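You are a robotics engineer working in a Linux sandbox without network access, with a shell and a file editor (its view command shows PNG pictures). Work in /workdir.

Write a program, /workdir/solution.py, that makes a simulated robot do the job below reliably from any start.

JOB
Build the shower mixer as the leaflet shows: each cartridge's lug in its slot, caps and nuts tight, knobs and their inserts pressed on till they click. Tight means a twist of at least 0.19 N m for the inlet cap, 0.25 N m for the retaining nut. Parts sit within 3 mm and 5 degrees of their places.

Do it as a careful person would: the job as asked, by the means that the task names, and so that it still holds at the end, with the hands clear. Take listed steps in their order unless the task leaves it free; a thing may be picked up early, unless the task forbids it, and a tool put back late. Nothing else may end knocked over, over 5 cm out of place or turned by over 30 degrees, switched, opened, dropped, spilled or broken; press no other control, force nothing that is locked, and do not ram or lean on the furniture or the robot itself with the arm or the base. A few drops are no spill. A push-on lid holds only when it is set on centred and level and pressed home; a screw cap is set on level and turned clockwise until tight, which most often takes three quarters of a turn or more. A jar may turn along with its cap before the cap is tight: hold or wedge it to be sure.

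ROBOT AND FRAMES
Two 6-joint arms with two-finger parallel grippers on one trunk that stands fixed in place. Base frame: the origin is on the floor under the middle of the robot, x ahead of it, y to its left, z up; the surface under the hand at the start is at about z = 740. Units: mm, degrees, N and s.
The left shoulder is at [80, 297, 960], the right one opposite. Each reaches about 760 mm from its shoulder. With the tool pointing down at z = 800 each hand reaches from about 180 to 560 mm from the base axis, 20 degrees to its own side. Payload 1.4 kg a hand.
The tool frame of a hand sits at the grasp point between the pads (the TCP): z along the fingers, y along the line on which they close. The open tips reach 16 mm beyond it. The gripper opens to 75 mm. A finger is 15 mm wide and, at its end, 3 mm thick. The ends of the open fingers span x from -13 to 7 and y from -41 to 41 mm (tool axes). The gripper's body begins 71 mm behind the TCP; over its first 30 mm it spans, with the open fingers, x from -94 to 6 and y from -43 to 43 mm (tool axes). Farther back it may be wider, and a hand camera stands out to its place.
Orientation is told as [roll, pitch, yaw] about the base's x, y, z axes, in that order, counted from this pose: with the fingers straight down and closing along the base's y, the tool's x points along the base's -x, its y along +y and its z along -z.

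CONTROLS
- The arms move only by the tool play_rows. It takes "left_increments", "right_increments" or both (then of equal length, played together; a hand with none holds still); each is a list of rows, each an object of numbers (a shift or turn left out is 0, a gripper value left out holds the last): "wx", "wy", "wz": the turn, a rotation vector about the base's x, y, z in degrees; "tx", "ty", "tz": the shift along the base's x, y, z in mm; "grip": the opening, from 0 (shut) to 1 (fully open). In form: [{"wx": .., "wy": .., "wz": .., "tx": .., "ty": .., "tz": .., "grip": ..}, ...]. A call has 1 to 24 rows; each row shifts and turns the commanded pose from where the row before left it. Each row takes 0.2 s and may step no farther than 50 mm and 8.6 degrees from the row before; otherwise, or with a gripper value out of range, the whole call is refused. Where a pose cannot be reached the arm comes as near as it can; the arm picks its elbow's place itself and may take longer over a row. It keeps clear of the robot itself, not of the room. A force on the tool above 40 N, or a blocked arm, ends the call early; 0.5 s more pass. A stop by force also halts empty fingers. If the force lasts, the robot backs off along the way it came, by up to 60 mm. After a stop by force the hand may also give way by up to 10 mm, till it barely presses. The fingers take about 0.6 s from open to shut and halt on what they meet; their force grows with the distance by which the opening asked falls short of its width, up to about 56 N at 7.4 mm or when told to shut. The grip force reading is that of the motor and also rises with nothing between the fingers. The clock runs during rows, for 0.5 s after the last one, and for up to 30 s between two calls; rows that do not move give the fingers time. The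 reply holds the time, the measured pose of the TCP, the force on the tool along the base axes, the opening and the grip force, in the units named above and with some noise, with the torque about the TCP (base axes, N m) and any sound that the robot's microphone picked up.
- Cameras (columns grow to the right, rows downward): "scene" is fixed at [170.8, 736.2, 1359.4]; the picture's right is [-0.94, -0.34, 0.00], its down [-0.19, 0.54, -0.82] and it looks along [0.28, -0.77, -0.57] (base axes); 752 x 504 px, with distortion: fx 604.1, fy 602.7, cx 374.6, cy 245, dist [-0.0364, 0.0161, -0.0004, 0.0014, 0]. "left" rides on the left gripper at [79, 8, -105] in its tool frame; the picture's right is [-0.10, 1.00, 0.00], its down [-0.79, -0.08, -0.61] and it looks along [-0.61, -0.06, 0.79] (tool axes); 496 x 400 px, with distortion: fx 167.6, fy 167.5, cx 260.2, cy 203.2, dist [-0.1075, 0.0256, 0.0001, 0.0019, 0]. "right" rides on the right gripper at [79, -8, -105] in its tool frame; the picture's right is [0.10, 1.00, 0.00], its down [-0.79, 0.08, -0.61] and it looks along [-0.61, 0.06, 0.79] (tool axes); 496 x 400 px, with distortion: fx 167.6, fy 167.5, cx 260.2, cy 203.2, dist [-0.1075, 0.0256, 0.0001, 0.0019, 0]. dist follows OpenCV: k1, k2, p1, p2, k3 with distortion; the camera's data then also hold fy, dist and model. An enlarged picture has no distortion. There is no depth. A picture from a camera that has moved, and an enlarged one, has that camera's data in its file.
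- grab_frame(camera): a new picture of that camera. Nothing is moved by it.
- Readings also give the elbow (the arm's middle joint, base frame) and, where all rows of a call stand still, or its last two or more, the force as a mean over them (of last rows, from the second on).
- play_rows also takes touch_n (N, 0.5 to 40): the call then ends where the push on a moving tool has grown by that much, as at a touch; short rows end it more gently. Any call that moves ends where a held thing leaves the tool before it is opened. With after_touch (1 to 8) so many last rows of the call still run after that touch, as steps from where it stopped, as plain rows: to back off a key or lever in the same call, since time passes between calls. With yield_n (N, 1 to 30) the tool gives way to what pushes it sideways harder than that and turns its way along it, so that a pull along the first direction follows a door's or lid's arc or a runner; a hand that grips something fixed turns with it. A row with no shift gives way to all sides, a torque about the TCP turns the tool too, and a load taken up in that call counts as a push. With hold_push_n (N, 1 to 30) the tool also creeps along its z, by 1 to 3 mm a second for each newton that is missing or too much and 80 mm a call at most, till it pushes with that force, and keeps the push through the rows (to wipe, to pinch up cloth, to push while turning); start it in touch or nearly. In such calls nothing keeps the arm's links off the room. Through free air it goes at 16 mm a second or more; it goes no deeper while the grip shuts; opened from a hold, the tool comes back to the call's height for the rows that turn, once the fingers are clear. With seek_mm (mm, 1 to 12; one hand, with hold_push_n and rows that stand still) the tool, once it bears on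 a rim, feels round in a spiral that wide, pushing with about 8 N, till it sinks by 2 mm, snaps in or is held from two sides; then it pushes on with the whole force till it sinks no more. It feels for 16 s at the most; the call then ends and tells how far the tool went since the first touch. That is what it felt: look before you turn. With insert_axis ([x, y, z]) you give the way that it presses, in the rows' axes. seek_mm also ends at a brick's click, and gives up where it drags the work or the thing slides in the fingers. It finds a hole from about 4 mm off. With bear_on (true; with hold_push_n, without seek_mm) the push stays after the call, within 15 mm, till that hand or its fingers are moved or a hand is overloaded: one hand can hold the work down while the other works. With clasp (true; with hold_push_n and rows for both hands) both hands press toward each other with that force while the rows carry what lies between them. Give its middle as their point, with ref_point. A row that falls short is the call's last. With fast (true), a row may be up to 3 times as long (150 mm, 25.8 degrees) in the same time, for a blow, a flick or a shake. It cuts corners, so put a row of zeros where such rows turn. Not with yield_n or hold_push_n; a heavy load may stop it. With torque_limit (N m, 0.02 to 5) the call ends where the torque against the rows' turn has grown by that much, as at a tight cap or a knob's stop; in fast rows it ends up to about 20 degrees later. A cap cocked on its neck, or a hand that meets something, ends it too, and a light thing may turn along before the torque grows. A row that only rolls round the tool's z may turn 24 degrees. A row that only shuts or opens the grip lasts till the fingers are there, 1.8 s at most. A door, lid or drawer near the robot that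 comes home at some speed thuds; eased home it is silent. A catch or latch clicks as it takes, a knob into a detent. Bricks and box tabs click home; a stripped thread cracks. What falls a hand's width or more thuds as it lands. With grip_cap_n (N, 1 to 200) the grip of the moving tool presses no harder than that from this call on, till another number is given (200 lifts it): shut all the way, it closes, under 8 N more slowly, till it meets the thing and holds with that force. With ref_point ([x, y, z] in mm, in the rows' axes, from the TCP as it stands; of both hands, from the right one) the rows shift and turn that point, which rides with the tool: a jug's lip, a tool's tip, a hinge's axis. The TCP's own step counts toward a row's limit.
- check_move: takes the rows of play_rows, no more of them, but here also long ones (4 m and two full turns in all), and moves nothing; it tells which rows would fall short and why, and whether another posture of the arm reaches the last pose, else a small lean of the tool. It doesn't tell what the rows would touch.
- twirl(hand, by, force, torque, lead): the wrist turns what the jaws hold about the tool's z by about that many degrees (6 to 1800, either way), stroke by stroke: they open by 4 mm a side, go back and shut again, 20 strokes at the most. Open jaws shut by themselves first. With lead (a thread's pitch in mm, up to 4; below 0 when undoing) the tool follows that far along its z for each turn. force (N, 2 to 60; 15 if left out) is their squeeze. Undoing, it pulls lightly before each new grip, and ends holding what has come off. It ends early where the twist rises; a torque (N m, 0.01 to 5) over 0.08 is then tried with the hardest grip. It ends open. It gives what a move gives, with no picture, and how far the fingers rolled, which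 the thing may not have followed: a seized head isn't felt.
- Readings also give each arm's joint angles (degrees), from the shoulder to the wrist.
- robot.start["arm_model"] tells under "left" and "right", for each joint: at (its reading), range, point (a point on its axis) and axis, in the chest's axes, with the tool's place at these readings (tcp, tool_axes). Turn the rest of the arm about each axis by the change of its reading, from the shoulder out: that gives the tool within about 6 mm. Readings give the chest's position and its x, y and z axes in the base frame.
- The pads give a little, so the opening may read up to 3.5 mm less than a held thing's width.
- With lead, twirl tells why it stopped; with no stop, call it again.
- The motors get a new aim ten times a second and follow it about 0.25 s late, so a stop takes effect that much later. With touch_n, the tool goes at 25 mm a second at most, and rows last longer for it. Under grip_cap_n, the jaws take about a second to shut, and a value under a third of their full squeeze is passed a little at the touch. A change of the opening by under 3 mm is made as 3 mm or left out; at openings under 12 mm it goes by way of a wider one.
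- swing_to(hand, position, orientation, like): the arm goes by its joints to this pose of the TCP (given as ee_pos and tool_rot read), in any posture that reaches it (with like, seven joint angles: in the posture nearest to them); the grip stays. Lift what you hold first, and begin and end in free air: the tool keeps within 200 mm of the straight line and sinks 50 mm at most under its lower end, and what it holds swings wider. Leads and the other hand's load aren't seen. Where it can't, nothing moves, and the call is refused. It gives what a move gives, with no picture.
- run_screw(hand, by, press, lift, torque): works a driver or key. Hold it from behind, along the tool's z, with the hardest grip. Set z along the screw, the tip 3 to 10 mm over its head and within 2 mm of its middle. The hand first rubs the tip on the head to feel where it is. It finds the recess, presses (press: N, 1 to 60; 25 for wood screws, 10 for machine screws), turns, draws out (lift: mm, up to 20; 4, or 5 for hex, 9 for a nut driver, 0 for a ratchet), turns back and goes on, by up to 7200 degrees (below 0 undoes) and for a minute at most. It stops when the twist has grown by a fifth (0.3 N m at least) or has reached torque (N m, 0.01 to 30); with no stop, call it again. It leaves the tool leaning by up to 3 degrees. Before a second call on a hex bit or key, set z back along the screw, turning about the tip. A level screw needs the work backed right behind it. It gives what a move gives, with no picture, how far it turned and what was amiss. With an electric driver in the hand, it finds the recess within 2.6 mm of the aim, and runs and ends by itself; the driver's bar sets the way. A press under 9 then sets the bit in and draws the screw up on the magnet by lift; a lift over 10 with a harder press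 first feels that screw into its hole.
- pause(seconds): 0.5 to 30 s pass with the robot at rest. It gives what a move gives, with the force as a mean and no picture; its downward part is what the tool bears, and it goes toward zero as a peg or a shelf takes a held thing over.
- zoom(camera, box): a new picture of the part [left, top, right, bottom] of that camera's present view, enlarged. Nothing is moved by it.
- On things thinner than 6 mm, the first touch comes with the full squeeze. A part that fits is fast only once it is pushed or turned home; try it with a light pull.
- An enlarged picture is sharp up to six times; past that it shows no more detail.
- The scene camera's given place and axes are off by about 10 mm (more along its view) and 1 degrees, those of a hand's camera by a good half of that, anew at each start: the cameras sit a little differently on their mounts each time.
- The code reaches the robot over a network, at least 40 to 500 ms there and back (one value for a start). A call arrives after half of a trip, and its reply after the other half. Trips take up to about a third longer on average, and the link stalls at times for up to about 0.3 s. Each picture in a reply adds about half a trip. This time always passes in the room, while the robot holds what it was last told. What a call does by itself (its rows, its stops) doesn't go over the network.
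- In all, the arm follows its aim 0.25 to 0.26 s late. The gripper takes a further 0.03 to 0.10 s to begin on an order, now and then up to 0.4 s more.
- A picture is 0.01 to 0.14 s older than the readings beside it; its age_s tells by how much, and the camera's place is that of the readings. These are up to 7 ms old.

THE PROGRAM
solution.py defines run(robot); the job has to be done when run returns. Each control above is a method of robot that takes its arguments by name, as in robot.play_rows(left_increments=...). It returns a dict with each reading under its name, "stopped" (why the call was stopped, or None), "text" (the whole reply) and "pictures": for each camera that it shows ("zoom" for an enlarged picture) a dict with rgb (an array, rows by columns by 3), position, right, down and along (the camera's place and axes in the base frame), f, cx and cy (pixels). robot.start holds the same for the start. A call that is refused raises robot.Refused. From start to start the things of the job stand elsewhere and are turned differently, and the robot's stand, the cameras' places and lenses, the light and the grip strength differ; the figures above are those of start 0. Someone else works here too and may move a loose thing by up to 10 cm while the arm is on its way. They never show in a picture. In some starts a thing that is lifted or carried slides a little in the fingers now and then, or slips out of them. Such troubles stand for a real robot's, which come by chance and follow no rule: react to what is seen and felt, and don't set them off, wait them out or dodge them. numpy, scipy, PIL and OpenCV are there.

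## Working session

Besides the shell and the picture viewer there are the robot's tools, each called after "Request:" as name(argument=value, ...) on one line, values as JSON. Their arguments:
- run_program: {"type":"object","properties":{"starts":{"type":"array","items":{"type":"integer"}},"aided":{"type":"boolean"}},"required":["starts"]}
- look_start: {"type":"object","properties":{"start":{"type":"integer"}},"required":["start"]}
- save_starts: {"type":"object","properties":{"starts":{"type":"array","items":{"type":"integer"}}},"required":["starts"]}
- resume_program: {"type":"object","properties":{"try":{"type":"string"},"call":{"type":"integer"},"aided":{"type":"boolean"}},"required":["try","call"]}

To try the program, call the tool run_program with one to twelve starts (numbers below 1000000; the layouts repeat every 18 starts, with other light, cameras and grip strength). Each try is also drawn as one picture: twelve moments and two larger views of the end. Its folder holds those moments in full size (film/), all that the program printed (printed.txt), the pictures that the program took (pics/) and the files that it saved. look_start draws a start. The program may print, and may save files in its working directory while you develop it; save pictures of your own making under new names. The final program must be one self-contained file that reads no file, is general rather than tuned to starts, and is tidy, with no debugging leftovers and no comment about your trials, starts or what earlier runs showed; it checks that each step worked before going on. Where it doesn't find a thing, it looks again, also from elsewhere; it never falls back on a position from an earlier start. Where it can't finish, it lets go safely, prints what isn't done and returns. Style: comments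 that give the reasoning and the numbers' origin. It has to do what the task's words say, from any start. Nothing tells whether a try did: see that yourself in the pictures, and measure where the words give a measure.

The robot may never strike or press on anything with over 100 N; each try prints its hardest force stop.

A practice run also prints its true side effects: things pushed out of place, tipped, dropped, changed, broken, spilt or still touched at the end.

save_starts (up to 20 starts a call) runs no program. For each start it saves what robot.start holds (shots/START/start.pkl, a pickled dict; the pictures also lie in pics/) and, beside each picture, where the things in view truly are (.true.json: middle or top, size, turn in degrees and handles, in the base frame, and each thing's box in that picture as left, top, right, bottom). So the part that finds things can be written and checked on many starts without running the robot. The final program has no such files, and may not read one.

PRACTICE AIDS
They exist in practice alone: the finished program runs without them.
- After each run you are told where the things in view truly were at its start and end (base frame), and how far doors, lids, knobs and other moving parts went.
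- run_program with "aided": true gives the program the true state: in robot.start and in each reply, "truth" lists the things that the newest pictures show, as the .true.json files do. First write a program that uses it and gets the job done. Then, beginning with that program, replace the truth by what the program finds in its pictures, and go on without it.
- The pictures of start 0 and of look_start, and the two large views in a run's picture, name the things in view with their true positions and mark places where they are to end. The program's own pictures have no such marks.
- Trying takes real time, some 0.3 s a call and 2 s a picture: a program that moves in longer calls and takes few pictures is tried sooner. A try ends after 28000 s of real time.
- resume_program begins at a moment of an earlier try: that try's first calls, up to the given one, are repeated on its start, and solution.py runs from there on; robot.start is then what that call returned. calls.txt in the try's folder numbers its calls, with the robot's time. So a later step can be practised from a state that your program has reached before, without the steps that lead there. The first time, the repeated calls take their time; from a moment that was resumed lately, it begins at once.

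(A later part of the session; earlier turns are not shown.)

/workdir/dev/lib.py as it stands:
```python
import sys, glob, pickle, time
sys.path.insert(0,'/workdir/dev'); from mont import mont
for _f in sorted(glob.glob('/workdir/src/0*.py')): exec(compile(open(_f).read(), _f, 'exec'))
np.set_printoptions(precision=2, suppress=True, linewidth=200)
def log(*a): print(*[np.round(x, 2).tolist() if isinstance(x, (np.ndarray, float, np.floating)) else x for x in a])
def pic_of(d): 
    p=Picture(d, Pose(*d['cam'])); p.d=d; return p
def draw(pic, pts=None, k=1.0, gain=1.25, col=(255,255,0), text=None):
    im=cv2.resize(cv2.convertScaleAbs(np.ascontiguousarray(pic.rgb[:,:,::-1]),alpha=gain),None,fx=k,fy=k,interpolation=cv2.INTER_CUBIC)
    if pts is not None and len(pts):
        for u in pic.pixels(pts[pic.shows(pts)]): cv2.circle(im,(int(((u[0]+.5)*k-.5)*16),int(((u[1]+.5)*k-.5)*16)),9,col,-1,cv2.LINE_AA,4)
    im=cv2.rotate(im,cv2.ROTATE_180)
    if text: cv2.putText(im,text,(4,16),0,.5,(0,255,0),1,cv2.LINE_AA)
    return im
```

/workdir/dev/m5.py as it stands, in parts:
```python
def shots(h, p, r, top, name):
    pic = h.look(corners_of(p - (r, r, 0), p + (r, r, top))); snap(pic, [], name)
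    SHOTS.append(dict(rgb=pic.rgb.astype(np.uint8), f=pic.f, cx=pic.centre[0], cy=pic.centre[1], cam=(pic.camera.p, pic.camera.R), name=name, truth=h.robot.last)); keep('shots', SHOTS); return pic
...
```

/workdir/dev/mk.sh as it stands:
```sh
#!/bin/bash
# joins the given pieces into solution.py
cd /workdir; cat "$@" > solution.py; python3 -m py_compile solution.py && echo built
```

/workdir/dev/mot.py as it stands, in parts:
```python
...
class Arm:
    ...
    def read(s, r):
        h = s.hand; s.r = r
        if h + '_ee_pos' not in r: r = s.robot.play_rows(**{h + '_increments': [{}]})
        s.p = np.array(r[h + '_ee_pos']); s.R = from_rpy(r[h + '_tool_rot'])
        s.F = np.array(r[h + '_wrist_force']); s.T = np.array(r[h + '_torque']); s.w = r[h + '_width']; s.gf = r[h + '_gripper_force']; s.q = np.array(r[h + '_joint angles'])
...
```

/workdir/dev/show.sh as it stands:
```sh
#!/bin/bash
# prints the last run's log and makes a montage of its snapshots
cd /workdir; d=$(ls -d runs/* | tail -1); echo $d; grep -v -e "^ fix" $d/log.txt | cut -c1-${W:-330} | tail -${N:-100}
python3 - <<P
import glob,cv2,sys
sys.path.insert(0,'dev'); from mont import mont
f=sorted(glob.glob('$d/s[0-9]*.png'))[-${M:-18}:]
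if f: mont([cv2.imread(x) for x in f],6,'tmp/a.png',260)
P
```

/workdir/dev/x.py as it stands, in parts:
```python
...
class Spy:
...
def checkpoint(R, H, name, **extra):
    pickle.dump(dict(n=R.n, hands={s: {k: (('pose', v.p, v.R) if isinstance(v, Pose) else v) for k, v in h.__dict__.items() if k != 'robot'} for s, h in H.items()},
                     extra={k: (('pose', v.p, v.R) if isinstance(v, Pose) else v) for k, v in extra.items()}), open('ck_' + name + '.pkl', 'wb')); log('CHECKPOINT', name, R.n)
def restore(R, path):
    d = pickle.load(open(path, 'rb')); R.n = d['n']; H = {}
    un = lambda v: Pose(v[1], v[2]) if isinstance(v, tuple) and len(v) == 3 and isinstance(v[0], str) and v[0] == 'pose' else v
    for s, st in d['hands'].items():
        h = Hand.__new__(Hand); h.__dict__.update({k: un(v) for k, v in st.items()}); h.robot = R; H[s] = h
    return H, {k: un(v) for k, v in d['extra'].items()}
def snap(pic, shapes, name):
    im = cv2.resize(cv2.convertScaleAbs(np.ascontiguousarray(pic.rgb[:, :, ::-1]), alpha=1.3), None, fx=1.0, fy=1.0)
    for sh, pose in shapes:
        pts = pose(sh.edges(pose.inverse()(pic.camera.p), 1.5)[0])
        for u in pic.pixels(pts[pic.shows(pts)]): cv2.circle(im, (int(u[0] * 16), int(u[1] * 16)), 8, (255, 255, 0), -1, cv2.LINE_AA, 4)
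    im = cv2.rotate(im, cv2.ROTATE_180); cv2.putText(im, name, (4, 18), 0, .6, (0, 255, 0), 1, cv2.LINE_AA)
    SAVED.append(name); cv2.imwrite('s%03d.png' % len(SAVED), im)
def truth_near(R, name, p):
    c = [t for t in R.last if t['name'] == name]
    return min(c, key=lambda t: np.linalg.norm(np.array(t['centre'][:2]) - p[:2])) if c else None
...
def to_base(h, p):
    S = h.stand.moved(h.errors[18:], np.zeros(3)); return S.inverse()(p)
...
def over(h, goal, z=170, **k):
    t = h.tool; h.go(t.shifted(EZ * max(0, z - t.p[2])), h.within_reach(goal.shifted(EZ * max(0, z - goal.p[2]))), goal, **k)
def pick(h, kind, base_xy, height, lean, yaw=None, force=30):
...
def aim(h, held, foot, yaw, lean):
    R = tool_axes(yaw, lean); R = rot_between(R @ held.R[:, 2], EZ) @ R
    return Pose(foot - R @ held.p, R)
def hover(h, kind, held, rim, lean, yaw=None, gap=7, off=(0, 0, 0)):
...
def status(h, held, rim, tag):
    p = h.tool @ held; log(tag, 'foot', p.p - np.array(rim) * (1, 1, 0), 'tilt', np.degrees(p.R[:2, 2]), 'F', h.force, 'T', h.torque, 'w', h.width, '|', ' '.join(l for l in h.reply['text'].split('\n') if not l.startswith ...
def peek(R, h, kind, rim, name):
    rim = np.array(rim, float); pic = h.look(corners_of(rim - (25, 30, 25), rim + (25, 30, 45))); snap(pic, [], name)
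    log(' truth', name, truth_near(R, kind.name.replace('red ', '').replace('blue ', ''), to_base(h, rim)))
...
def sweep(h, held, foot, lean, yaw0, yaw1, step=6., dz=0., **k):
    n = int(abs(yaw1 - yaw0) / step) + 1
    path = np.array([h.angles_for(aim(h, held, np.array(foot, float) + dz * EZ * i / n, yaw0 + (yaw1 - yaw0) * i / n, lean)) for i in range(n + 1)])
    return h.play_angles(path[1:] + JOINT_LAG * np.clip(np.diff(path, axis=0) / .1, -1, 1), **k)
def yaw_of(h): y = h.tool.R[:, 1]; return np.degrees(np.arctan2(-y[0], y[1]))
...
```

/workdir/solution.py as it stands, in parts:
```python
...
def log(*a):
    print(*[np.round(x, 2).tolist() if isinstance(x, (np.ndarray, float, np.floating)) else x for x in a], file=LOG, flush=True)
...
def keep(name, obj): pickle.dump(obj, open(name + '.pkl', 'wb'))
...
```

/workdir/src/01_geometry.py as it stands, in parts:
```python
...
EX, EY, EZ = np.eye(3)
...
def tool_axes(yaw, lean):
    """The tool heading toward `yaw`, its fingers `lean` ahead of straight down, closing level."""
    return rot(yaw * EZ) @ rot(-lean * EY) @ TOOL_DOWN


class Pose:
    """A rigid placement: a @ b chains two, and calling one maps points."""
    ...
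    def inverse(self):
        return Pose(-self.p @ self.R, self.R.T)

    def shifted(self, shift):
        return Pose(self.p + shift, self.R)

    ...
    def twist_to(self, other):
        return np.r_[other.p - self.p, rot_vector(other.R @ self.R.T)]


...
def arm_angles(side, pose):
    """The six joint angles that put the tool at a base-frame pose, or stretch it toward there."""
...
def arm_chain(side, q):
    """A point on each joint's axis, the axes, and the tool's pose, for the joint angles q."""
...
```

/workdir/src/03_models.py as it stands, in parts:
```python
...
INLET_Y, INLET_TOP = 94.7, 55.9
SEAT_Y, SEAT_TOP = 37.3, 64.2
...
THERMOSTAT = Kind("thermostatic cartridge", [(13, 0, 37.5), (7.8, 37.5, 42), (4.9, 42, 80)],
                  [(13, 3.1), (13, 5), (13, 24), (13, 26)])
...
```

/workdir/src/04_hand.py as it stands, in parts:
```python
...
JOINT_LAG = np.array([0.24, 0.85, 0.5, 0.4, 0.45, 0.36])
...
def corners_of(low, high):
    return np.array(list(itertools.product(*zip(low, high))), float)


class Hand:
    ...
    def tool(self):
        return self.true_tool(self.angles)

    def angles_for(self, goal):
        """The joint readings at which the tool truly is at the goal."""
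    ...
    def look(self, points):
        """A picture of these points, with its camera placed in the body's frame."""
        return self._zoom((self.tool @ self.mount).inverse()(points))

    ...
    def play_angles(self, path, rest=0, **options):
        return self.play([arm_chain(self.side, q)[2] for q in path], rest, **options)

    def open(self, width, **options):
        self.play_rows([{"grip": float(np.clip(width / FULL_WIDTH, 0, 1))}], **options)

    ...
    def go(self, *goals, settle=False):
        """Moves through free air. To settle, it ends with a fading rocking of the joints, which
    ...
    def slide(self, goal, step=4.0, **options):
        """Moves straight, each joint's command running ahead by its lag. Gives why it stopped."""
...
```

View /workdir/tmp/a.png

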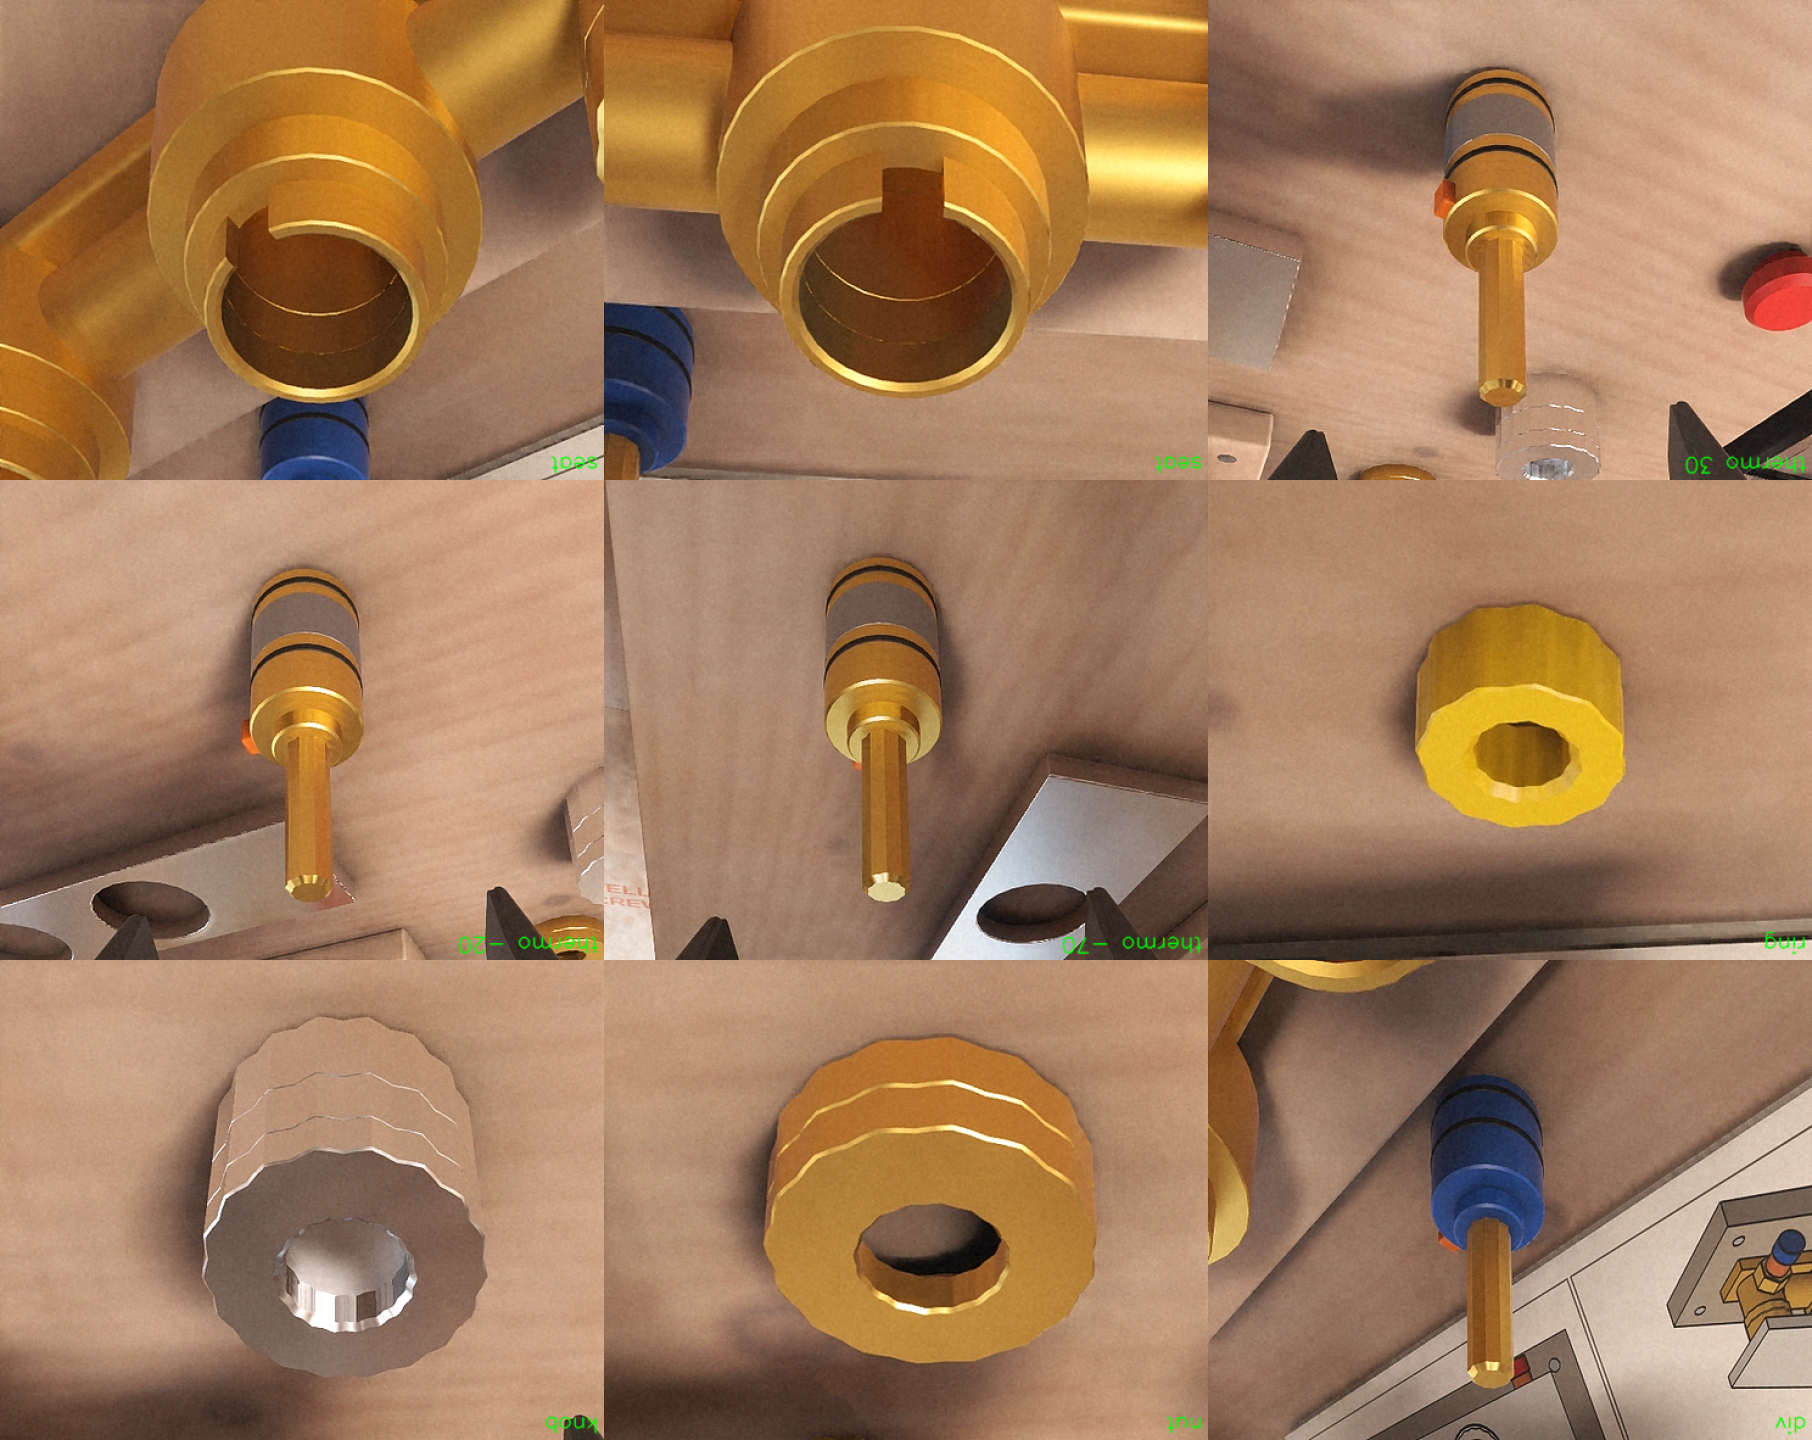

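```bash
cd /workdir; cat dev/mont.py; sed -i 's/^def shots(h/def shots_(h/' dev/m5.py; cat >> dev/x.py <<'E'
SHOTS = []
def shots(h, p, r, top, name, shapes=()):
    p = np.array(p, float); pic = h.look(corners_of(p - (r, r, 0), p + (r, r, top))); snap(pic, shapes, name)
    SHOTS.append(dict(rgb=pic.rgb.astype(np.uint8), f=pic.f, cx=pic.centre[0], cy=pic.centre[1], cam=(pic.camera.p, pic.camera.R), name=name, truth=h.robot.last, tool=(h.tool.p, h.tool.R), w=h.width)); keep('shots', SHOTS); return pic
def spiral(h, goal, radius=3., turns=3, n=22):
    k = np.arange(1, n + 1) / n; a = 2 * np.pi * turns * k
    pts = np.c_[np.cos(a), np.sin(a), 0 * a] * (radius * (.25 + .75 * k))[:, None]
    path = np.array([h.angles_for(goal.shifted(p)) for p in np.vstack([np.zeros(3), pts, np.zeros(3)])])
    return h.play_angles(path[1:] + JOINT_LAG * np.clip(np.diff(path, axis=0) / .1, -1, 1))
E
cat > dev/m6.py <<'E'
def run(robot):
    R = Spy(robot); H, X = restore(R, '/workdir/runs/022_start0/ck_capdone.pkl'); h = H['left']; rim = np.array((0, SEAT_Y, SEAT_TOP)); K = THERMOSTAT
    held = pick(h, K, (360, 203), 50, 30, yaw=30, force=200)
    h.slide(h.tool.shifted(60 * EZ), step=10)
    at = hover(h, K, held, rim, 30, yaw=-10, gap=8)
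    checkpoint(R, H, 'carthover', held=held)
    h.slide(at(SEAT_TOP - 7), step=2); status(h, held, rim, 'slid'); peek(R, h, K, rim, 'slid')
    if (h.tool @ held).p[2] > SEAT_TOP - 3:
        spiral(h, at(SEAT_TOP - 7)); status(h, held, rim, 'spiral'); peek(R, h, K, rim, 'spiral')
    for z in (45, 32, 24, 16):
        h.slide(at(z), step=3); status(h, held, rim, 'to %d' % z); peek(R, h, K, rim, 'down')
    shots(h, rim - 15 * EZ, 22, 30, 'lug')
    checkpoint(R, H, 'cartin', held=held)
    for y0, y1 in ((-10, -40), (-40, -48), (-48, -54), (-54, -60), (-60, -66)):
        sweep(h, held, rim * (1, 1, 0) + 22 * EZ, 30, y0, y1, 2., rest=1); status(h, held, rim, 'yaw %.1f' % yaw_of(h)); shots(h, rim - 15 * EZ, 22, 30, 'lug %d' % y1); log(truth_near(R, K.name, to_base(h, rim)))
        if (h.tool @ held).p[2] < 28: break
    checkpoint(R, H, 'cartturned', held=held)
E
dev/mk.sh src/0[1-5]*.py dev/dbg.py dev/x.py dev/m6.py
```

```text
import sys, cv2, numpy as np
def mont(ims, cols, out, h=None):
    if h: ims=[cv2.resize(i,(int(round(i.shape[1]*h/i.shape[0])),h),interpolation=cv2.INTER_AREA) for i in ims]
    H=max(i.shape[0] for i in ims); W=max(i.shape[1] for i in ims)
    rows=(len(ims)+cols-1)//cols; m=np.zeros((rows*H,cols*W,3),np.uint8)
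    for k,i in enumerate(ims): m[k//cols*H:k//cols*H+i.shape[0],k%cols*W:k%cols*W+i.shape[1]]=i
    cv2.imwrite(out,m)
if __name__=='__main__':
    # mont.py out cols height files...
    ims=[cv2.imread(f) for f in sys.argv[4:]]
    ims=[cv2.rotate(i,cv2.ROTATE_180) if i.shape[1]==496 else i for i in ims]
    mont(ims,int(sys.argv[2]),sys.argv[1],int(sys.argv[3]) or None)
built
```

Request:
resume_program(try="022_start0", call=189, aided=true)

```text
start 0: the program ran to its end; ended at 358 s after 42 calls; force stops 0; side effects: shower thermostat is still touched; picture: runs/023_start0/film.png
truly, at the start (base frame, mm): check valve middle [393.0, 251.0, 748.0], turned -77.0 degrees; inlet filter middle [314.0, 142.0, 747.0], turned 10.0 degrees; check valve middle [501.0, -183.0, 748.0], turned 107.0 degrees; inlet filter middle [382.0, -52.0, 747.0], turned -11.0 degrees; thermostatic cartridge middle [360.0, 203.0, 780.0], turned -5.0 degrees; trim sleeve middle [585.0, 321.0, 761.0], turned -146.0 degrees; diverter cartridge middle [639.0, 24.0, 774.0], turned 0.0 degrees; trim sleeve middle [640.0, -227.0, 761.0], turned -32.0 degrees; temperature stop ring middle [632.0, 219.0, 745.0], turned 90.0 degrees; face plate middle [450.0, 52.0, 744.0], turned 90.0 degrees; inlet cap middle [353.0, -111.0, 750.0], turned -145.0 degrees; inlet cap middle [370.0, -6.0, 750.0], turned -165.0 degrees; retaining nut middle [566.0, 241.0, 746.0], turned -91.0 degrees; temperature knob middle [469.0, 274.0, 756.0], turned 125.0 degrees; knob insert middle [370.0, 306.0, 748.0], turned 172.0 degrees; retaining nut middle [344.0, -197.0, 746.0], turned 71.0 degrees
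truly, at the end (base frame, mm): check valve middle [501.0, -183.0, 748.0], turned 107.0 degrees; inlet filter middle [382.0, -52.0, 747.0], turned -11.0 degrees; thermostatic cartridge middle [570.0, 78.0, 827.0], turned -97.0 degrees; trim sleeve middle [585.0, 321.0, 761.0], turned -146.0 degrees; diverter cartridge middle [639.0, 24.0, 774.0], turned 0.0 degrees; trim sleeve middle [640.0, -227.0, 761.0], turned -32.0 degrees; temperature stop ring middle [632.0, 219.0, 745.0], turned 90.0 degrees; face plate middle [450.0, 52.0, 744.0], turned 90.0 degrees; inlet cap middle [353.0, -111.0, 750.0], turned -145.0 degrees; inlet cap middle [570.0, 134.0, 799.0], turned -82.0 degrees; retaining nut middle [566.0, 241.0, 746.0], turned -91.0 degrees; temperature knob middle [469.0, 274.0, 756.0], turned 125.0 degrees; knob insert middle [370.0, 306.0, 748.0], turned 172.0 degrees; retaining nut middle [344.0, -197.0, 746.0], turned 71.0 degrees; flow knob middle [420.0, -181.0, 753.0], turned 42.0 degrees; knob insert middle [582.0, -137.0, 748.0], turned 130.0 degrees
```

```bash
cd /workdir; dev/show.sh
```

```text
runs/023_start0
 see thermostatic cartridge 0.72 [-2.53, -0.75, 2.38, 0.44, 0.19, -0.09] [-209.49, 164.51, 0.15]
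 see thermostatic cartridge 0.69 [-1.79, 0.08, 0.67, 0.12, 0.64, -0.14] [-210.1, 164.65, 0.1]
 down [-0.69, 0.01, -1.7, -0.03, 0.35, -0.05]
 shut 9.1 55.9
 in hand 0.71 [1.32, -0.07, -0.71, -0.06, 0.71, 0.04] 9.1
 hover [-2.72, 0.31, 0.63]
 hover [-5.25, 1.18, 1.77]
 hover [-2.96, 0.79, 3.09]
CHECKPOINT carthover 210
slid foot [-0.33, -1.4, 60.91] tilt [0.02, 0.01] F [0.3, -0.4, 2.6] T [0.03, 0.12, -0.07] w 9.1 | 
 truth slid {'name': 'thermostatic cartridge', 'centre': [569.0, 76.0, 840.0], 'size': [26.0, 29.0, 80.0], 'yaw': -45.0, 'tilt': 0, 'foot_top_z': [800.0, 880.0]}
to 45 foot [0.51, -0.12, 59.7] tilt [-0.24, 0.22] F [-1.7, 0.5, 7.5] T [0.12, 0.18, -0.01] w 9.1 | 
 truth down {'name': 'thermostatic cartridge', 'centre': [569.0, 76.0, 840.0], 'size': [26.0, 29.0, 80.0], 'yaw': -45.0, 'tilt': 1, 'foot_top_z': [800.0, 880.0]}
to 32 foot [0.45, -1.15, 57.02] tilt [-0.73, 0.3] F [-2.8, 1.8, 11.3] T [0.08, 0.3, 0.04] w 9.1 | 
 truth down {'name': 'thermostatic cartridge', 'centre': [569.0, 76.0, 838.0], 'size': [26.0, 29.0, 80.0], 'yaw': -45.0, 'tilt': 1, 'foot_top_z': [798.0, 879.0]}
to 24 foot [1.55, 0.64, 53.33] tilt [-1.19, 0.54] F [-3.7, 1.7, 11.3] T [0.15, 0.29, 0.06] w 9.1 | 
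 truth down {'name': 'thermostatic cartridge', 'centre': [569.0, 76.0, 835.0], 'size': [26.0, 29.0, 80.0], 'yaw': -45.0, 'tilt': 1, 'foot_top_z': [794.0, 875.0]}
to 16 foot [0.7, -1.05, 52.45] tilt [-1.29, 0.55] F [-5.7, 2.5, 10.6] T [0.16, 0.24, 0.0] w 9.1 | 
 truth down {'name': 'thermostatic cartridge', 'centre': [569.0, 76.0, 835.0], 'size': [26.0, 29.0, 80.0], 'yaw': -45.0, 'tilt': 2, 'foot_top_z': [794.0, 875.0]}
CHECKPOINT cartin 221
yaw -38.7 foot [1.46, -0.84, 51.0] tilt [-0.46, 1.51] F [-3.6, 1.7, 5.3] T [0.13, 0.16, 0.16] w 9.1 | 
{'name': 'thermostatic cartridge', 'centre': [570.0, 77.0, 831.0], 'size': [26.0, 29.0, 80.0], 'yaw': -72.0, 'tilt': 2, 'foot_top_z': [791.0, 872.0]}
yaw -46.8 foot [1.43, -0.88, 49.73] tilt [-0.41, 1.76] F [-5.6, 1.5, 6.4] T [0.08, 0.19, 0.09] w 9.1 | 
{'name': 'thermostatic cartridge', 'centre': [570.0, 78.0, 830.0], 'size': [26.0, 29.0, 80.0], 'yaw': -80.0, 'tilt': 2, 'foot_top_z': [789.0, 870.0]}
yaw -53.1 foot [0.97, -1.24, 48.86] tilt [-0.07, 1.67] F [-4.6, 1.8, 5.4] T [0.06, 0.1, 0.05] w 9.1 | 
{'name': 'thermostatic cartridge', 'centre': [570.0, 77.0, 829.0], 'size': [26.0, 29.0, 80.0], 'yaw': -86.0, 'tilt': 2, 'foot_top_z': [788.0, 869.0]}
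yaw -59.0 foot [0.68, -1.32, 48.09] tilt [0.13, 1.99] F [-4.2, 1.8, 3.9] T [0.1, 0.1, 0.07] w 9.1 | 
{'name': 'thermostatic cartridge', 'centre': [570.0, 78.0, 828.0], 'size': [26.0, 29.0, 80.0], 'yaw': -92.0, 'tilt': 2, 'foot_top_z': [787.0, 869.0]}
yaw -64.5 foot [0.63, -1.55, 47.41] tilt [0.24, 1.92] F [-4.9, 1.3, 4.0] T [0.08, 0.16, 0.09] w 9.1 | 
{'name': 'thermostatic cartridge', 'centre': [570.0, 78.0, 827.0], 'size': [26.0, 29.0, 80.0], 'yaw': -97.0, 'tilt': 2, 'foot_top_z': [787.0, 868.0]}
CHECKPOINT cartturned 231
```

View /workdir/tmp/a.png

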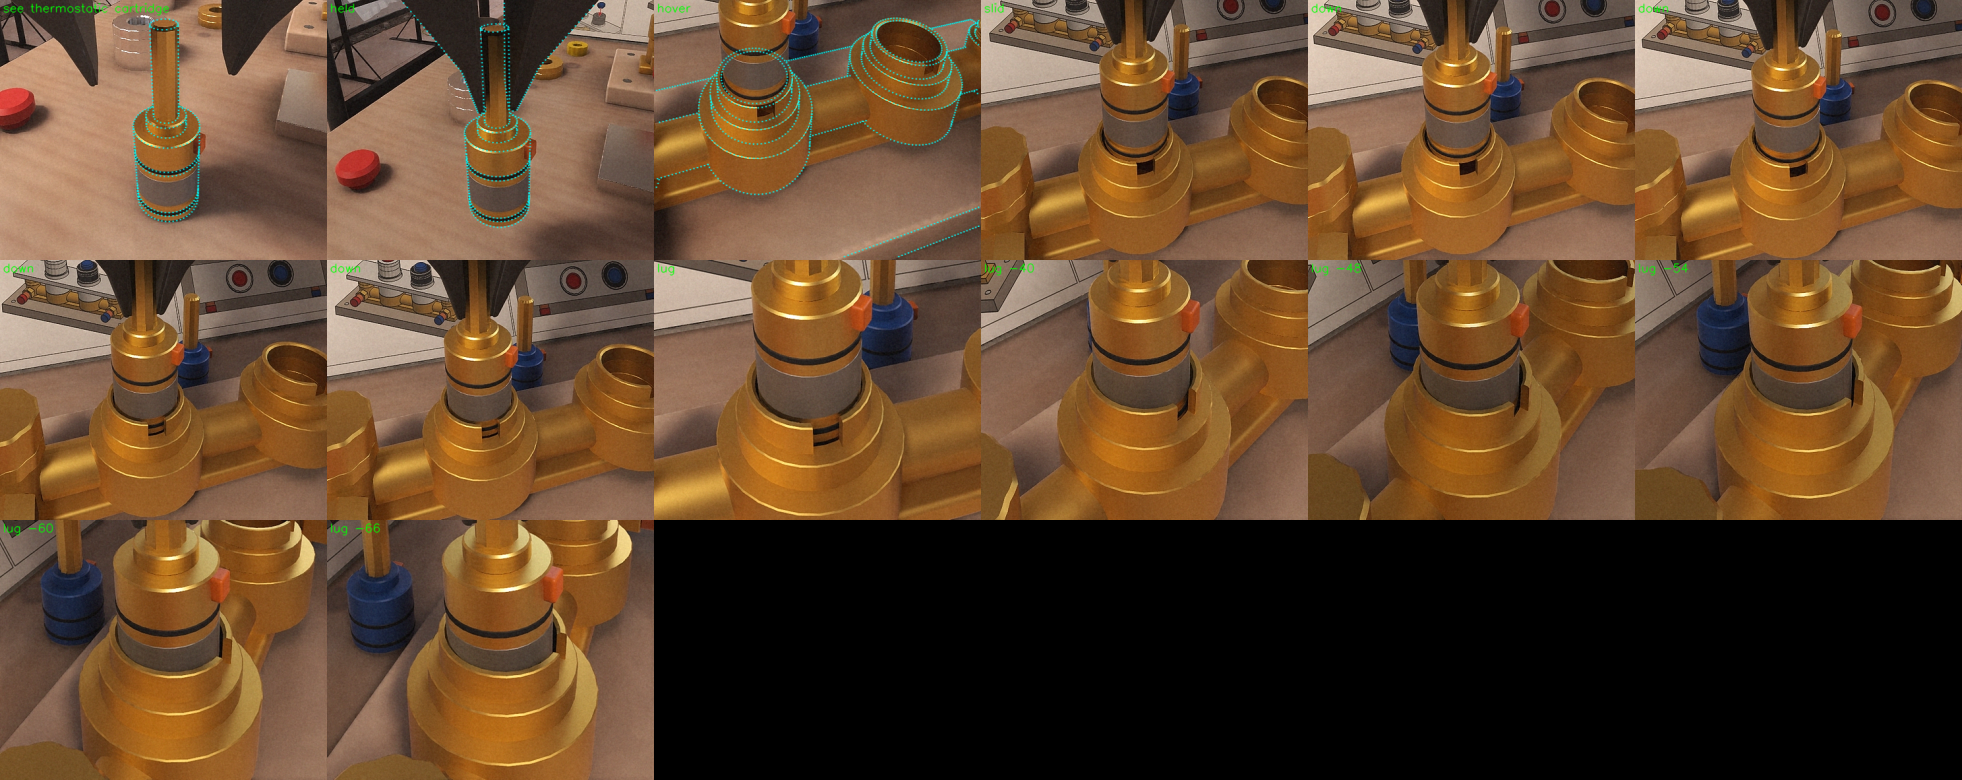

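```bash
cd /workdir; cat > dev/m7.py <<'E'
def run(robot):
    R = Spy(robot); H, X = restore(R, '/workdir/runs/023_start0/ck_cartturned.pkl'); h = H['left']; rim = np.array((0, SEAT_Y, SEAT_TOP)); K = THERMOSTAT; held = X['held']
    D = []; rng = np.random.default_rng(0)
    q0 = h.angles_for(aim(h, held, rim * (1, 1, 0) + 47 * EZ, -57, 30))
    for k in range(30):
        q = q0 + rng.uniform(-1, 1, 6) * (1.5, 2, 2, 3, 4, 5)
        h.play_angles([q], rest=4); D.append((q, h.angles, h.force, h.torque))
    keep('stiff', D); status(h, held, rim, 'end'); peek(R, h, K, rim, 'end')
E
dev/mk.sh src/0[1-5]*.py dev/dbg.py dev/x.py dev/m7.py
```

```text
built
```

Request:
resume_program(try="023_start0", call=231, aided=true)

```text
start 0: the program ran to its end; ended at 408 s after 31 calls; force stops 0; side effects: shower thermostat is still touched; picture: runs/024_start0/film.png
truly, at the start (base frame, mm): check valve middle [393.0, 251.0, 748.0], turned -77.0 degrees; inlet filter middle [314.0, 142.0, 747.0], turned 10.0 degrees; check valve middle [501.0, -183.0, 748.0], turned 107.0 degrees; inlet filter middle [382.0, -52.0, 747.0], turned -11.0 degrees; thermostatic cartridge middle [360.0, 203.0, 780.0], turned -5.0 degrees; trim sleeve middle [585.0, 321.0, 761.0], turned -146.0 degrees; diverter cartridge middle [639.0, 24.0, 774.0], turned 0.0 degrees; trim sleeve middle [640.0, -227.0, 761.0], turned -32.0 degrees; temperature stop ring middle [632.0, 219.0, 745.0], turned 90.0 degrees; face plate middle [450.0, 52.0, 744.0], turned 90.0 degrees; inlet cap middle [353.0, -111.0, 750.0], turned -145.0 degrees; inlet cap middle [370.0, -6.0, 750.0], turned -165.0 degrees; retaining nut middle [566.0, 241.0, 746.0], turned -91.0 degrees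; temperature knob middle [469.0, 274.0, 756.0], turned 125.0 degrees; knob insert middle [370.0, 306.0, 748.0], turned 172.0 degrees; retaining nut middle [344.0, -197.0, 746.0], turned 71.0 degrees
truly, at the end (base frame, mm): check valve middle [501.0, -183.0, 748.0], turned 107.0 degrees; inlet filter middle [382.0, -52.0, 747.0], turned -11.0 degrees; thermostatic cartridge middle [569.0, 78.0, 826.0], turned -89.0 degrees; trim sleeve middle [585.0, 321.0, 761.0], turned -146.0 degrees; diverter cartridge middle [639.0, 24.0, 774.0], turned 0.0 degrees; trim sleeve middle [640.0, -227.0, 761.0], turned -32.0 degrees; temperature stop ring middle [632.0, 219.0, 745.0], turned 90.0 degrees; face plate middle [450.0, 52.0, 744.0], turned 90.0 degrees; inlet cap middle [353.0, -111.0, 750.0], turned -145.0 degrees; inlet cap middle [570.0, 134.0, 799.0], turned -82.0 degrees; retaining nut middle [566.0, 241.0, 746.0], turned -91.0 degrees; temperature knob middle [469.0, 274.0, 756.0], turned 125.0 degrees; knob insert middle [370.0, 306.0, 748.0], turned 172.0 degrees; retaining nut middle [344.0, -197.0, 746.0], turned 71.0 degrees; flow knob middle [420.0, -181.0, 753.0], turned 42.0 degrees; knob insert middle [582.0, -137.0, 748.0], turned 130.0 degrees
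```

```bash
cd /workdir; cat runs/024_start0/log.txt | cut -c1-300; cat > tmp/k1.py <<'E'
exec(open('dev/lib.py').read())
D=pickle.load(open('runs/024_start0/stiff.pkl','rb'))
dq=[];tau=[]
for qc,q,F,T in D:
    P,A,tool=arm_chain('left',q)
    tau.append([a@(np.cross((tool.p-p)/1000,F)+T) for p,a in zip(P,A)]); dq.append(qc-q)
dq=np.array(dq);tau=np.array(tau)
for j in range(6):
    A=np.c_[dq[:,j],np.ones(len(dq))]; c=np.linalg.lstsq(A,-tau[:,j],rcond=None)[0]
    print(j,'Nm/deg %.4f  Nm/rad %.1f  off %.2f deg'%(c[0],c[0]*57.3,c[1]/c[0]),'res %.3f'%np.std(A@c+tau[:,j]),'range',dq[:,j].min().round(2),dq[:,j].max().round(2))
E
python3 tmp/k1.py
```

```text
end foot [0.62, 3.51, 47.24] tilt [1.1, 1.0] F [1.0, -1.0, -0.2] T [-0.16, -0.11, -0.16] w 9.1 | 
 truth end {'name': 'thermostatic cartridge', 'centre': [569.0, 78.0, 826.0], 'size': [26.0, 29.0, 80.0], 'yaw': -89.0, 'tilt': 2, 'foot_top_z': [785.0, 867.0]}
0 Nm/deg 1.0598  Nm/rad 60.7  off 0.35 deg res 0.337 range -1.43 0.9
1 Nm/deg 1.0720  Nm/rad 61.4  off -0.50 deg res 1.184 range -1.81 1.66
2 Nm/deg 0.9890  Nm/rad 56.7  off -1.07 deg res 0.626 range -0.93 2.58
3 Nm/deg 0.1087  Nm/rad 6.2  off 0.07 deg res 0.447 range -4.26 2.99
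4 Nm/deg 0.1334  Nm/rad 7.6  off -0.91 deg res 0.126 range -1.55 4.19
5 Nm/deg 0.1012  Nm/rad 5.8  off 0.16 deg res 0.055 range -2.25 1.7
```

```bash
cd /workdir; cat >> tmp/k1.py <<'E'
for j in range(6):
    A=np.c_[dq,np.ones(len(dq))]; c=np.linalg.lstsq(A,-tau[:,j],rcond=None)[0]
    print(j,c[:6]*57.3,c[6].round(2),'res %.3f'%np.std(A@c+tau[:,j]))
print(np.c_[dq,-tau][:14])
E
python3 tmp/k1.py | tail -20
```

```text
0 [ 52.02   0.37 -13.28  -0.13   5.06 -10.17] 0.4 res 0.250
1 [-29.52  43.04  69.79  -3.74   4.26   5.84] -1.67 res 0.484
2 [-12.87  11.99  59.49   4.37  -0.     8.53] -1.09 res 0.471
3 [ 1.07 -8.96 26.93  7.13 -1.8   6.22] -0.3 res 0.273
4 [12.35  3.03 -2.56 -0.54  4.42 -3.58] 0.0 res 0.078
5 [-0.6  -1.48  2.64  0.42 -0.55  6.6 ] -0.0 res 0.037
[[-0.28 -1.81  0.59 -4.26  2.67  0.21 -0.03 -1.27 -0.66 -0.09 -0.01  0.09]
 [ 0.01  0.35  1.66  0.86  3.14 -1.95  0.2   1.02  0.95  0.49  0.2  -0.16]
 [ 0.65 -1.67  1.16 -2.1   2.9   0.47  0.98 -0.96 -0.14  0.32  0.25  0.05]
 [-0.56 -0.96  0.06 -3.69  1.22  0.62 -0.2  -2.13 -1.39 -0.43 -0.14  0.05]
 [-0.06 -0.18  1.86  2.99  1.68  0.65  0.23  0.95  1.41  1.03  0.04  0.14]
 [-0.01 -0.69 -0.41  0.22  1.24 -0.93  0.86 -2.97 -1.9  -0.48  0.15 -0.15]
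 [-0.37  1.59  1.72 -0.88  1.58 -0.87 -0.06  2.05  1.18  0.19  0.13 -0.06]
 [-0.23 -0.36 -0.51  2.15 -0.89  1.7   0.42 -2.38 -0.93  0.24 -0.1   0.19]
 [-0.67  1.42  1.25 -1.94  2.25 -2.    0.01  1.62  0.31 -0.5   0.15 -0.22]
 [-0.43 -1.05 -0.19  1.05 -1.05 -0.54  0.   -2.47 -1.1   0.09 -0.2  -0.03]
 [-0.37 -1.18 -0.93 -0.25 -0.83  1.59 -0.11 -2.78 -1.46 -0.14 -0.28  0.19]
 [-0.73  1.66 -0.05 -2.3   0.52  1.13 -0.16  1.06  0.33 -0.21 -0.    0.05]
 [-0.24  1.62  0.56 -0.45  0.42  1.12 -0.16  0.91  0.11 -0.32  0.01  0.12]
 [ 0.46 -0.35  1.67 -0.13  1.12 -0.44  0.22 -0.51  0.32  0.6  -0.04  0.07]]
```

```bash
cd /workdir; cat >> dev/x.py <<'E'
STIFF = np.radians([80, 80, 80, 10, 10, 10.])
def loaded(h, goal, force, point):
    """joint command that holds the tool at goal while it exerts force (body frame) at point"""
    q = h.angles_for(goal); P, A, tool = arm_chain(h.side, q); M = tool @ goal.inverse()
    return q + np.einsum('ij,ij->i', A, np.cross((M(point) - P) / 1000, M.R @ force)) / STIFF
E
cat > dev/m8.py <<'E'
def run(robot):
    R = Spy(robot); H, X = restore(R, '/workdir/runs/022_start0/ck_capdone.pkl'); h = H['left']
    D = []; h.open(0)
    for p, yaw, lean in (((-200, 165, 0), -10, 10), ((0, INLET_Y, 69), -15, 30)):
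        p = np.array(p, float); Rm = tool_axes(yaw, lean); g = Pose(p - Rm @ (7, 0, 16), Rm)
        over(h, g.shifted(8 * EZ), settle=True); h.slide(g.shifted(-2 * EZ), step=2)
        for mode in ('ff', 'cart'):
            for f in (0, 4, 8, 12, 16, 20, 12, 4, 0):
                q = loaded(h, g, -f * EZ, p) if mode == 'ff' else h.angles_for(g.shifted(-(2 + 2.5 * f) * EZ))
                q1 = arm_angles('left', h.command); s = h.play_angles([q1 + (q - q1) * k / 4 for k in (1, 2, 3, 4)], rest=4); D.append((mode, f, q, h.angles, h.force, h.torque))
                log(mode, f, 'tip', h.tool((7, 0, 16)) - p, 'turn', g.twist_to(h.tool)[3:], 'F', h.force, 'T', h.torque, s)
        h.go(g.shifted(60 * EZ))
    keep('stiff', D)
E
dev/mk.sh src/0[1-5]*.py dev/dbg.py dev/x.py dev/m8.py
```

```text
built
```

Request:
resume_program(try="022_start0", call=189, aided=true)

```text
start 0: the program ran to its end; ended at 400 s after 43 calls; force stops 0; side effects: none; picture: runs/025_start0/film.png
truly, at the start (base frame, mm): check valve middle [393.0, 251.0, 748.0], turned -77.0 degrees; inlet filter middle [314.0, 142.0, 747.0], turned 10.0 degrees; check valve middle [501.0, -183.0, 748.0], turned 107.0 degrees; inlet filter middle [382.0, -52.0, 747.0], turned -11.0 degrees; thermostatic cartridge middle [360.0, 203.0, 780.0], turned -5.0 degrees; trim sleeve middle [585.0, 321.0, 761.0], turned -146.0 degrees; diverter cartridge middle [639.0, 24.0, 774.0], turned 0.0 degrees; trim sleeve middle [640.0, -227.0, 761.0], turned -32.0 degrees; temperature stop ring middle [632.0, 219.0, 745.0], turned 90.0 degrees; face plate middle [450.0, 52.0, 744.0], turned 90.0 degrees; inlet cap middle [353.0, -111.0, 750.0], turned -145.0 degrees; inlet cap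 middle [370.0, -6.0, 750.0], turned -165.0 degrees; retaining nut middle [566.0, 241.0, 746.0], turned -91.0 degrees; temperature knob middle [469.0, 274.0, 756.0], turned 125.0 degrees; knob insert middle [370.0, 306.0, 748.0], turned 172.0 degrees; retaining nut middle [344.0, -197.0, 746.0], turned 71.0 degrees
truly, at the end (base frame, mm): check valve middle [501.0, -183.0, 748.0], turned 107.0 degrees; inlet filter middle [382.0, -52.0, 747.0], turned -11.0 degrees; thermostatic cartridge middle [354.0, 203.0, 780.0], turned -5.0 degrees; trim sleeve middle [585.0, 321.0, 761.0], turned -146.0 degrees; diverter cartridge middle [639.0, 24.0, 774.0], turned 0.0 degrees; trim sleeve middle [640.0, -227.0, 761.0], turned -32.0 degrees; temperature stop ring middle [632.0, 219.0, 745.0], turned 90.0 degrees; face plate middle [450.0, 52.0, 744.0], turned 90.0 degrees; inlet cap middle [353.0, -111.0, 750.0], turned -145.0 degrees; inlet cap middle [570.0, 134.0, 799.0], turned -82.0 degrees; retaining nut middle [566.0, 241.0, 746.0], turned -91.0 degrees; temperature knob middle [469.0, 274.0, 756.0], turned 125.0 degrees; knob insert middle [370.0, 306.0, 748.0], turned 172.0 degrees; retaining nut middle [344.0, -197.0, 746.0], turned 71.0 degrees; flow knob middle [420.0, -181.0, 753.0], turned 42.0 degrees; knob insert middle [582.0, -137.0, 748.0], turned 130.0 degrees
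```

```bash
cd /workdir; cat runs/025_start0/log.txt | cut -c1-300
```

```text
ff 0 tip [0.27, -0.07, 0.64] turn [-0.18, -0.09, -0.4] F [0.2, -0.2, 0.6] T [0.02, -0.01, 0.01] None
ff 4 tip [0.15, -0.07, 0.23] turn [-0.17, -0.09, -0.3] F [1.6, 0.5, 2.9] T [0.01, 0.03, -0.02] None
ff 8 tip [-0.28, -0.53, -0.26] turn [-0.16, 0.01, -0.5] F [0.9, -0.4, 6.3] T [0.03, 0.04, 0.02] None
ff 12 tip [-0.5, -0.43, -0.78] turn [-0.15, 0.01, -0.4] F [1.9, -0.1, 10.6] T [0.03, 0.1, 0.0] None
ff 16 tip [-0.92, -0.48, -1.49] turn [-0.05, -0.01, -0.39] F [0.6, 0.8, 12.6] T [-0.01, 0.08, -0.01] None
ff 20 tip [-1.08, -0.02, -1.78] turn [-0.13, 0.11, -0.3] F [0.1, -0.2, 16.6] T [0.06, 0.06, -0.01] None
ff 12 tip [-0.31, -0.15, -0.88] turn [-0.15, 0.01, -0.2] F [0.2, -0.6, 10.8] T [0.05, 0.06, -0.02] None
ff 4 tip [-0.35, -0.45, -0.08] turn [-0.17, -0.09, -0.3] F [-1.2, 0.7, 3.0] T [-0.01, 0.0, 0.01] None
ff 0 tip [-0.12, -0.37, 0.64] turn [-0.17, -0.09, -0.3] F [-0.3, -0.2, 0.5] T [0.0, 0.01, 0.01] None
cart 0 tip [-0.03, -0.17, 0.54] turn [-0.17, -0.09, -0.3] F [0.8, -0.5, -0.3] T [-0.03, 0.03, -0.03] None
cart 4 tip [-0.06, -0.26, -0.39] turn [-0.17, -0.09, -0.2] F [-0.8, -0.4, 6.9] T [0.06, 0.05, -0.02] None
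cart 8 tip [0.09, -0.34, -1.53] turn [-0.17, -0.09, -0.3] F [-3.0, 1.6, 15.1] T [0.07, 0.08, -0.02] None
cart 12 tip [-0.03, -0.11, -2.48] turn [-0.12, 0.21, -0.3] F [-4.4, 1.3, 22.6] T [0.07, 0.13, 0.01] None
cart 16 tip [-0.13, 0.06, -3.44] turn [0.09, 0.78, -0.28] F [-6.4, 2.1, 28.7] T [0.06, 0.22, 0.02] None
cart 20 tip [-2.04, 0.6, -7.49] turn [0.36, 1.65, -0.25] F [-7.2, 3.9, 34.4] T [0.1, 0.28, 0.02] None
cart 12 tip [-0.06, -0.24, -2.32] turn [0.14, 1.06, -0.27] F [-2.5, 0.7, 22.5] T [0.09, 0.25, 0.01] None
cart 4 tip [0.37, 0.25, -0.12] turn [-0.07, 0.49, -0.2] F [-0.5, -0.3, 9.4] T [0.04, 0.11, -0.01] None
cart 0 tip [0.3, -0.36, 0.72] turn [-0.12, 0.2, -0.3] F [0.9, -0.6, 1.0] T [0.02, 0.03, 0.0] None
ff 0 tip [0.18, 0.99, 4.7] turn [-0.23, -0.36, 0.01] F [-1.5, -0.1, 0.0] T [0.01, -0.02, -0.01] None
ff 4 tip [-1.23, 0.87, 1.83] turn [-0.1, 0.12, 0.01] F [-1.7, 1.4, 4.2] T [-0.01, 0.01, 0.0] None
ff 8 tip [-1.57, 0.59, 0.62] turn [-0.08, 0.22, -0.09] F [0.4, -0.1, 7.3] T [-0.01, 0.04, -0.01] None
ff 12 tip [-2.59, 0.54, -0.85] turn [0.01, 0.51, -0.08] F [0.0, 0.1, 11.2] T [-0.02, 0.0, 0.01] None
ff 16 tip [-4.29, 0.34, -3.1] turn [0.23, 0.97, -0.13] F [0.1, 0.4, 15.8] T [0.0, -0.03, 0.0] None
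ff 20 tip [-5.53, 0.85, -5.22] turn [0.25, 1.07, -0.13] F [0.5, 0.1, 19.3] T [0.02, -0.02, 0.02] None
ff 12 tip [-2.45, 0.56, -1.27] turn [0.07, 0.39, -0.03] F [-0.6, 0.7, 11.9] T [0.0, 0.0, 0.07] None
ff 4 tip [-1.22, 0.31, 1.83] turn [-0.02, 0.1, -0.04] F [-2.0, 0.9, 3.9] T [-0.01, 0.0, 0.01] None
ff 0 tip [-0.37, 0.91, 3.66] turn [0.04, -0.02, 0.01] F [-0.5, 1.2, 0.4] T [-0.01, -0.04, 0.01] None
cart 0 tip [-0.37, 0.71, 3.45] turn [0.04, -0.02, 0.01] F [-0.3, 0.5, 1.2] T [0.02, 0.02, 0.02] None
cart 4 tip [2.81, -0.48, 2.58] turn [-0.26, -0.76, -0.04] F [-1.2, 1.0, 1.8] T [0.0, 0.01, -0.02] None
cart 8 tip [3.77, -0.49, 1.62] turn [-0.31, -0.96, 0.06] F [-2.6, 1.2, 7.4] T [0.0, 0.09, -0.03] None
cart 12 tip [4.4, -0.49, 0.79] turn [-0.33, -1.05, 0.05] F [-4.1, 1.6, 11.1] T [0.05, 0.16, -0.01] None
cart 16 tip [4.48, -0.51, 0.04] turn [-0.38, -1.24, 0.05] F [-6.2, 2.0, 15.5] T [0.06, 0.2, 0.03] None
cart 20 tip [11.98, -3.5, -0.42] turn [-0.97, -3.04, -0.01] F [-5.6, 2.0, 12.6] T [0.04, 0.13, 0.0] None
cart 12 tip [12.23, -3.32, 0.99] turn [-0.99, -3.14, 0.09] F [-3.8, 0.9, 9.6] T [0.01, 0.07, -0.02] None
cart 4 tip [11.76, -3.44, 2.83] turn [-0.99, -3.14, -0.01] F [-0.4, 0.4, 2.2] T [-0.02, 0.0, -0.02] None
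cart 0 tip [7.8, -1.8, 3.57] turn [-0.6, -2.02, 0.05] F [-0.4, 0.7, 0.5] T [0.01, -0.02, 0.01] None
```

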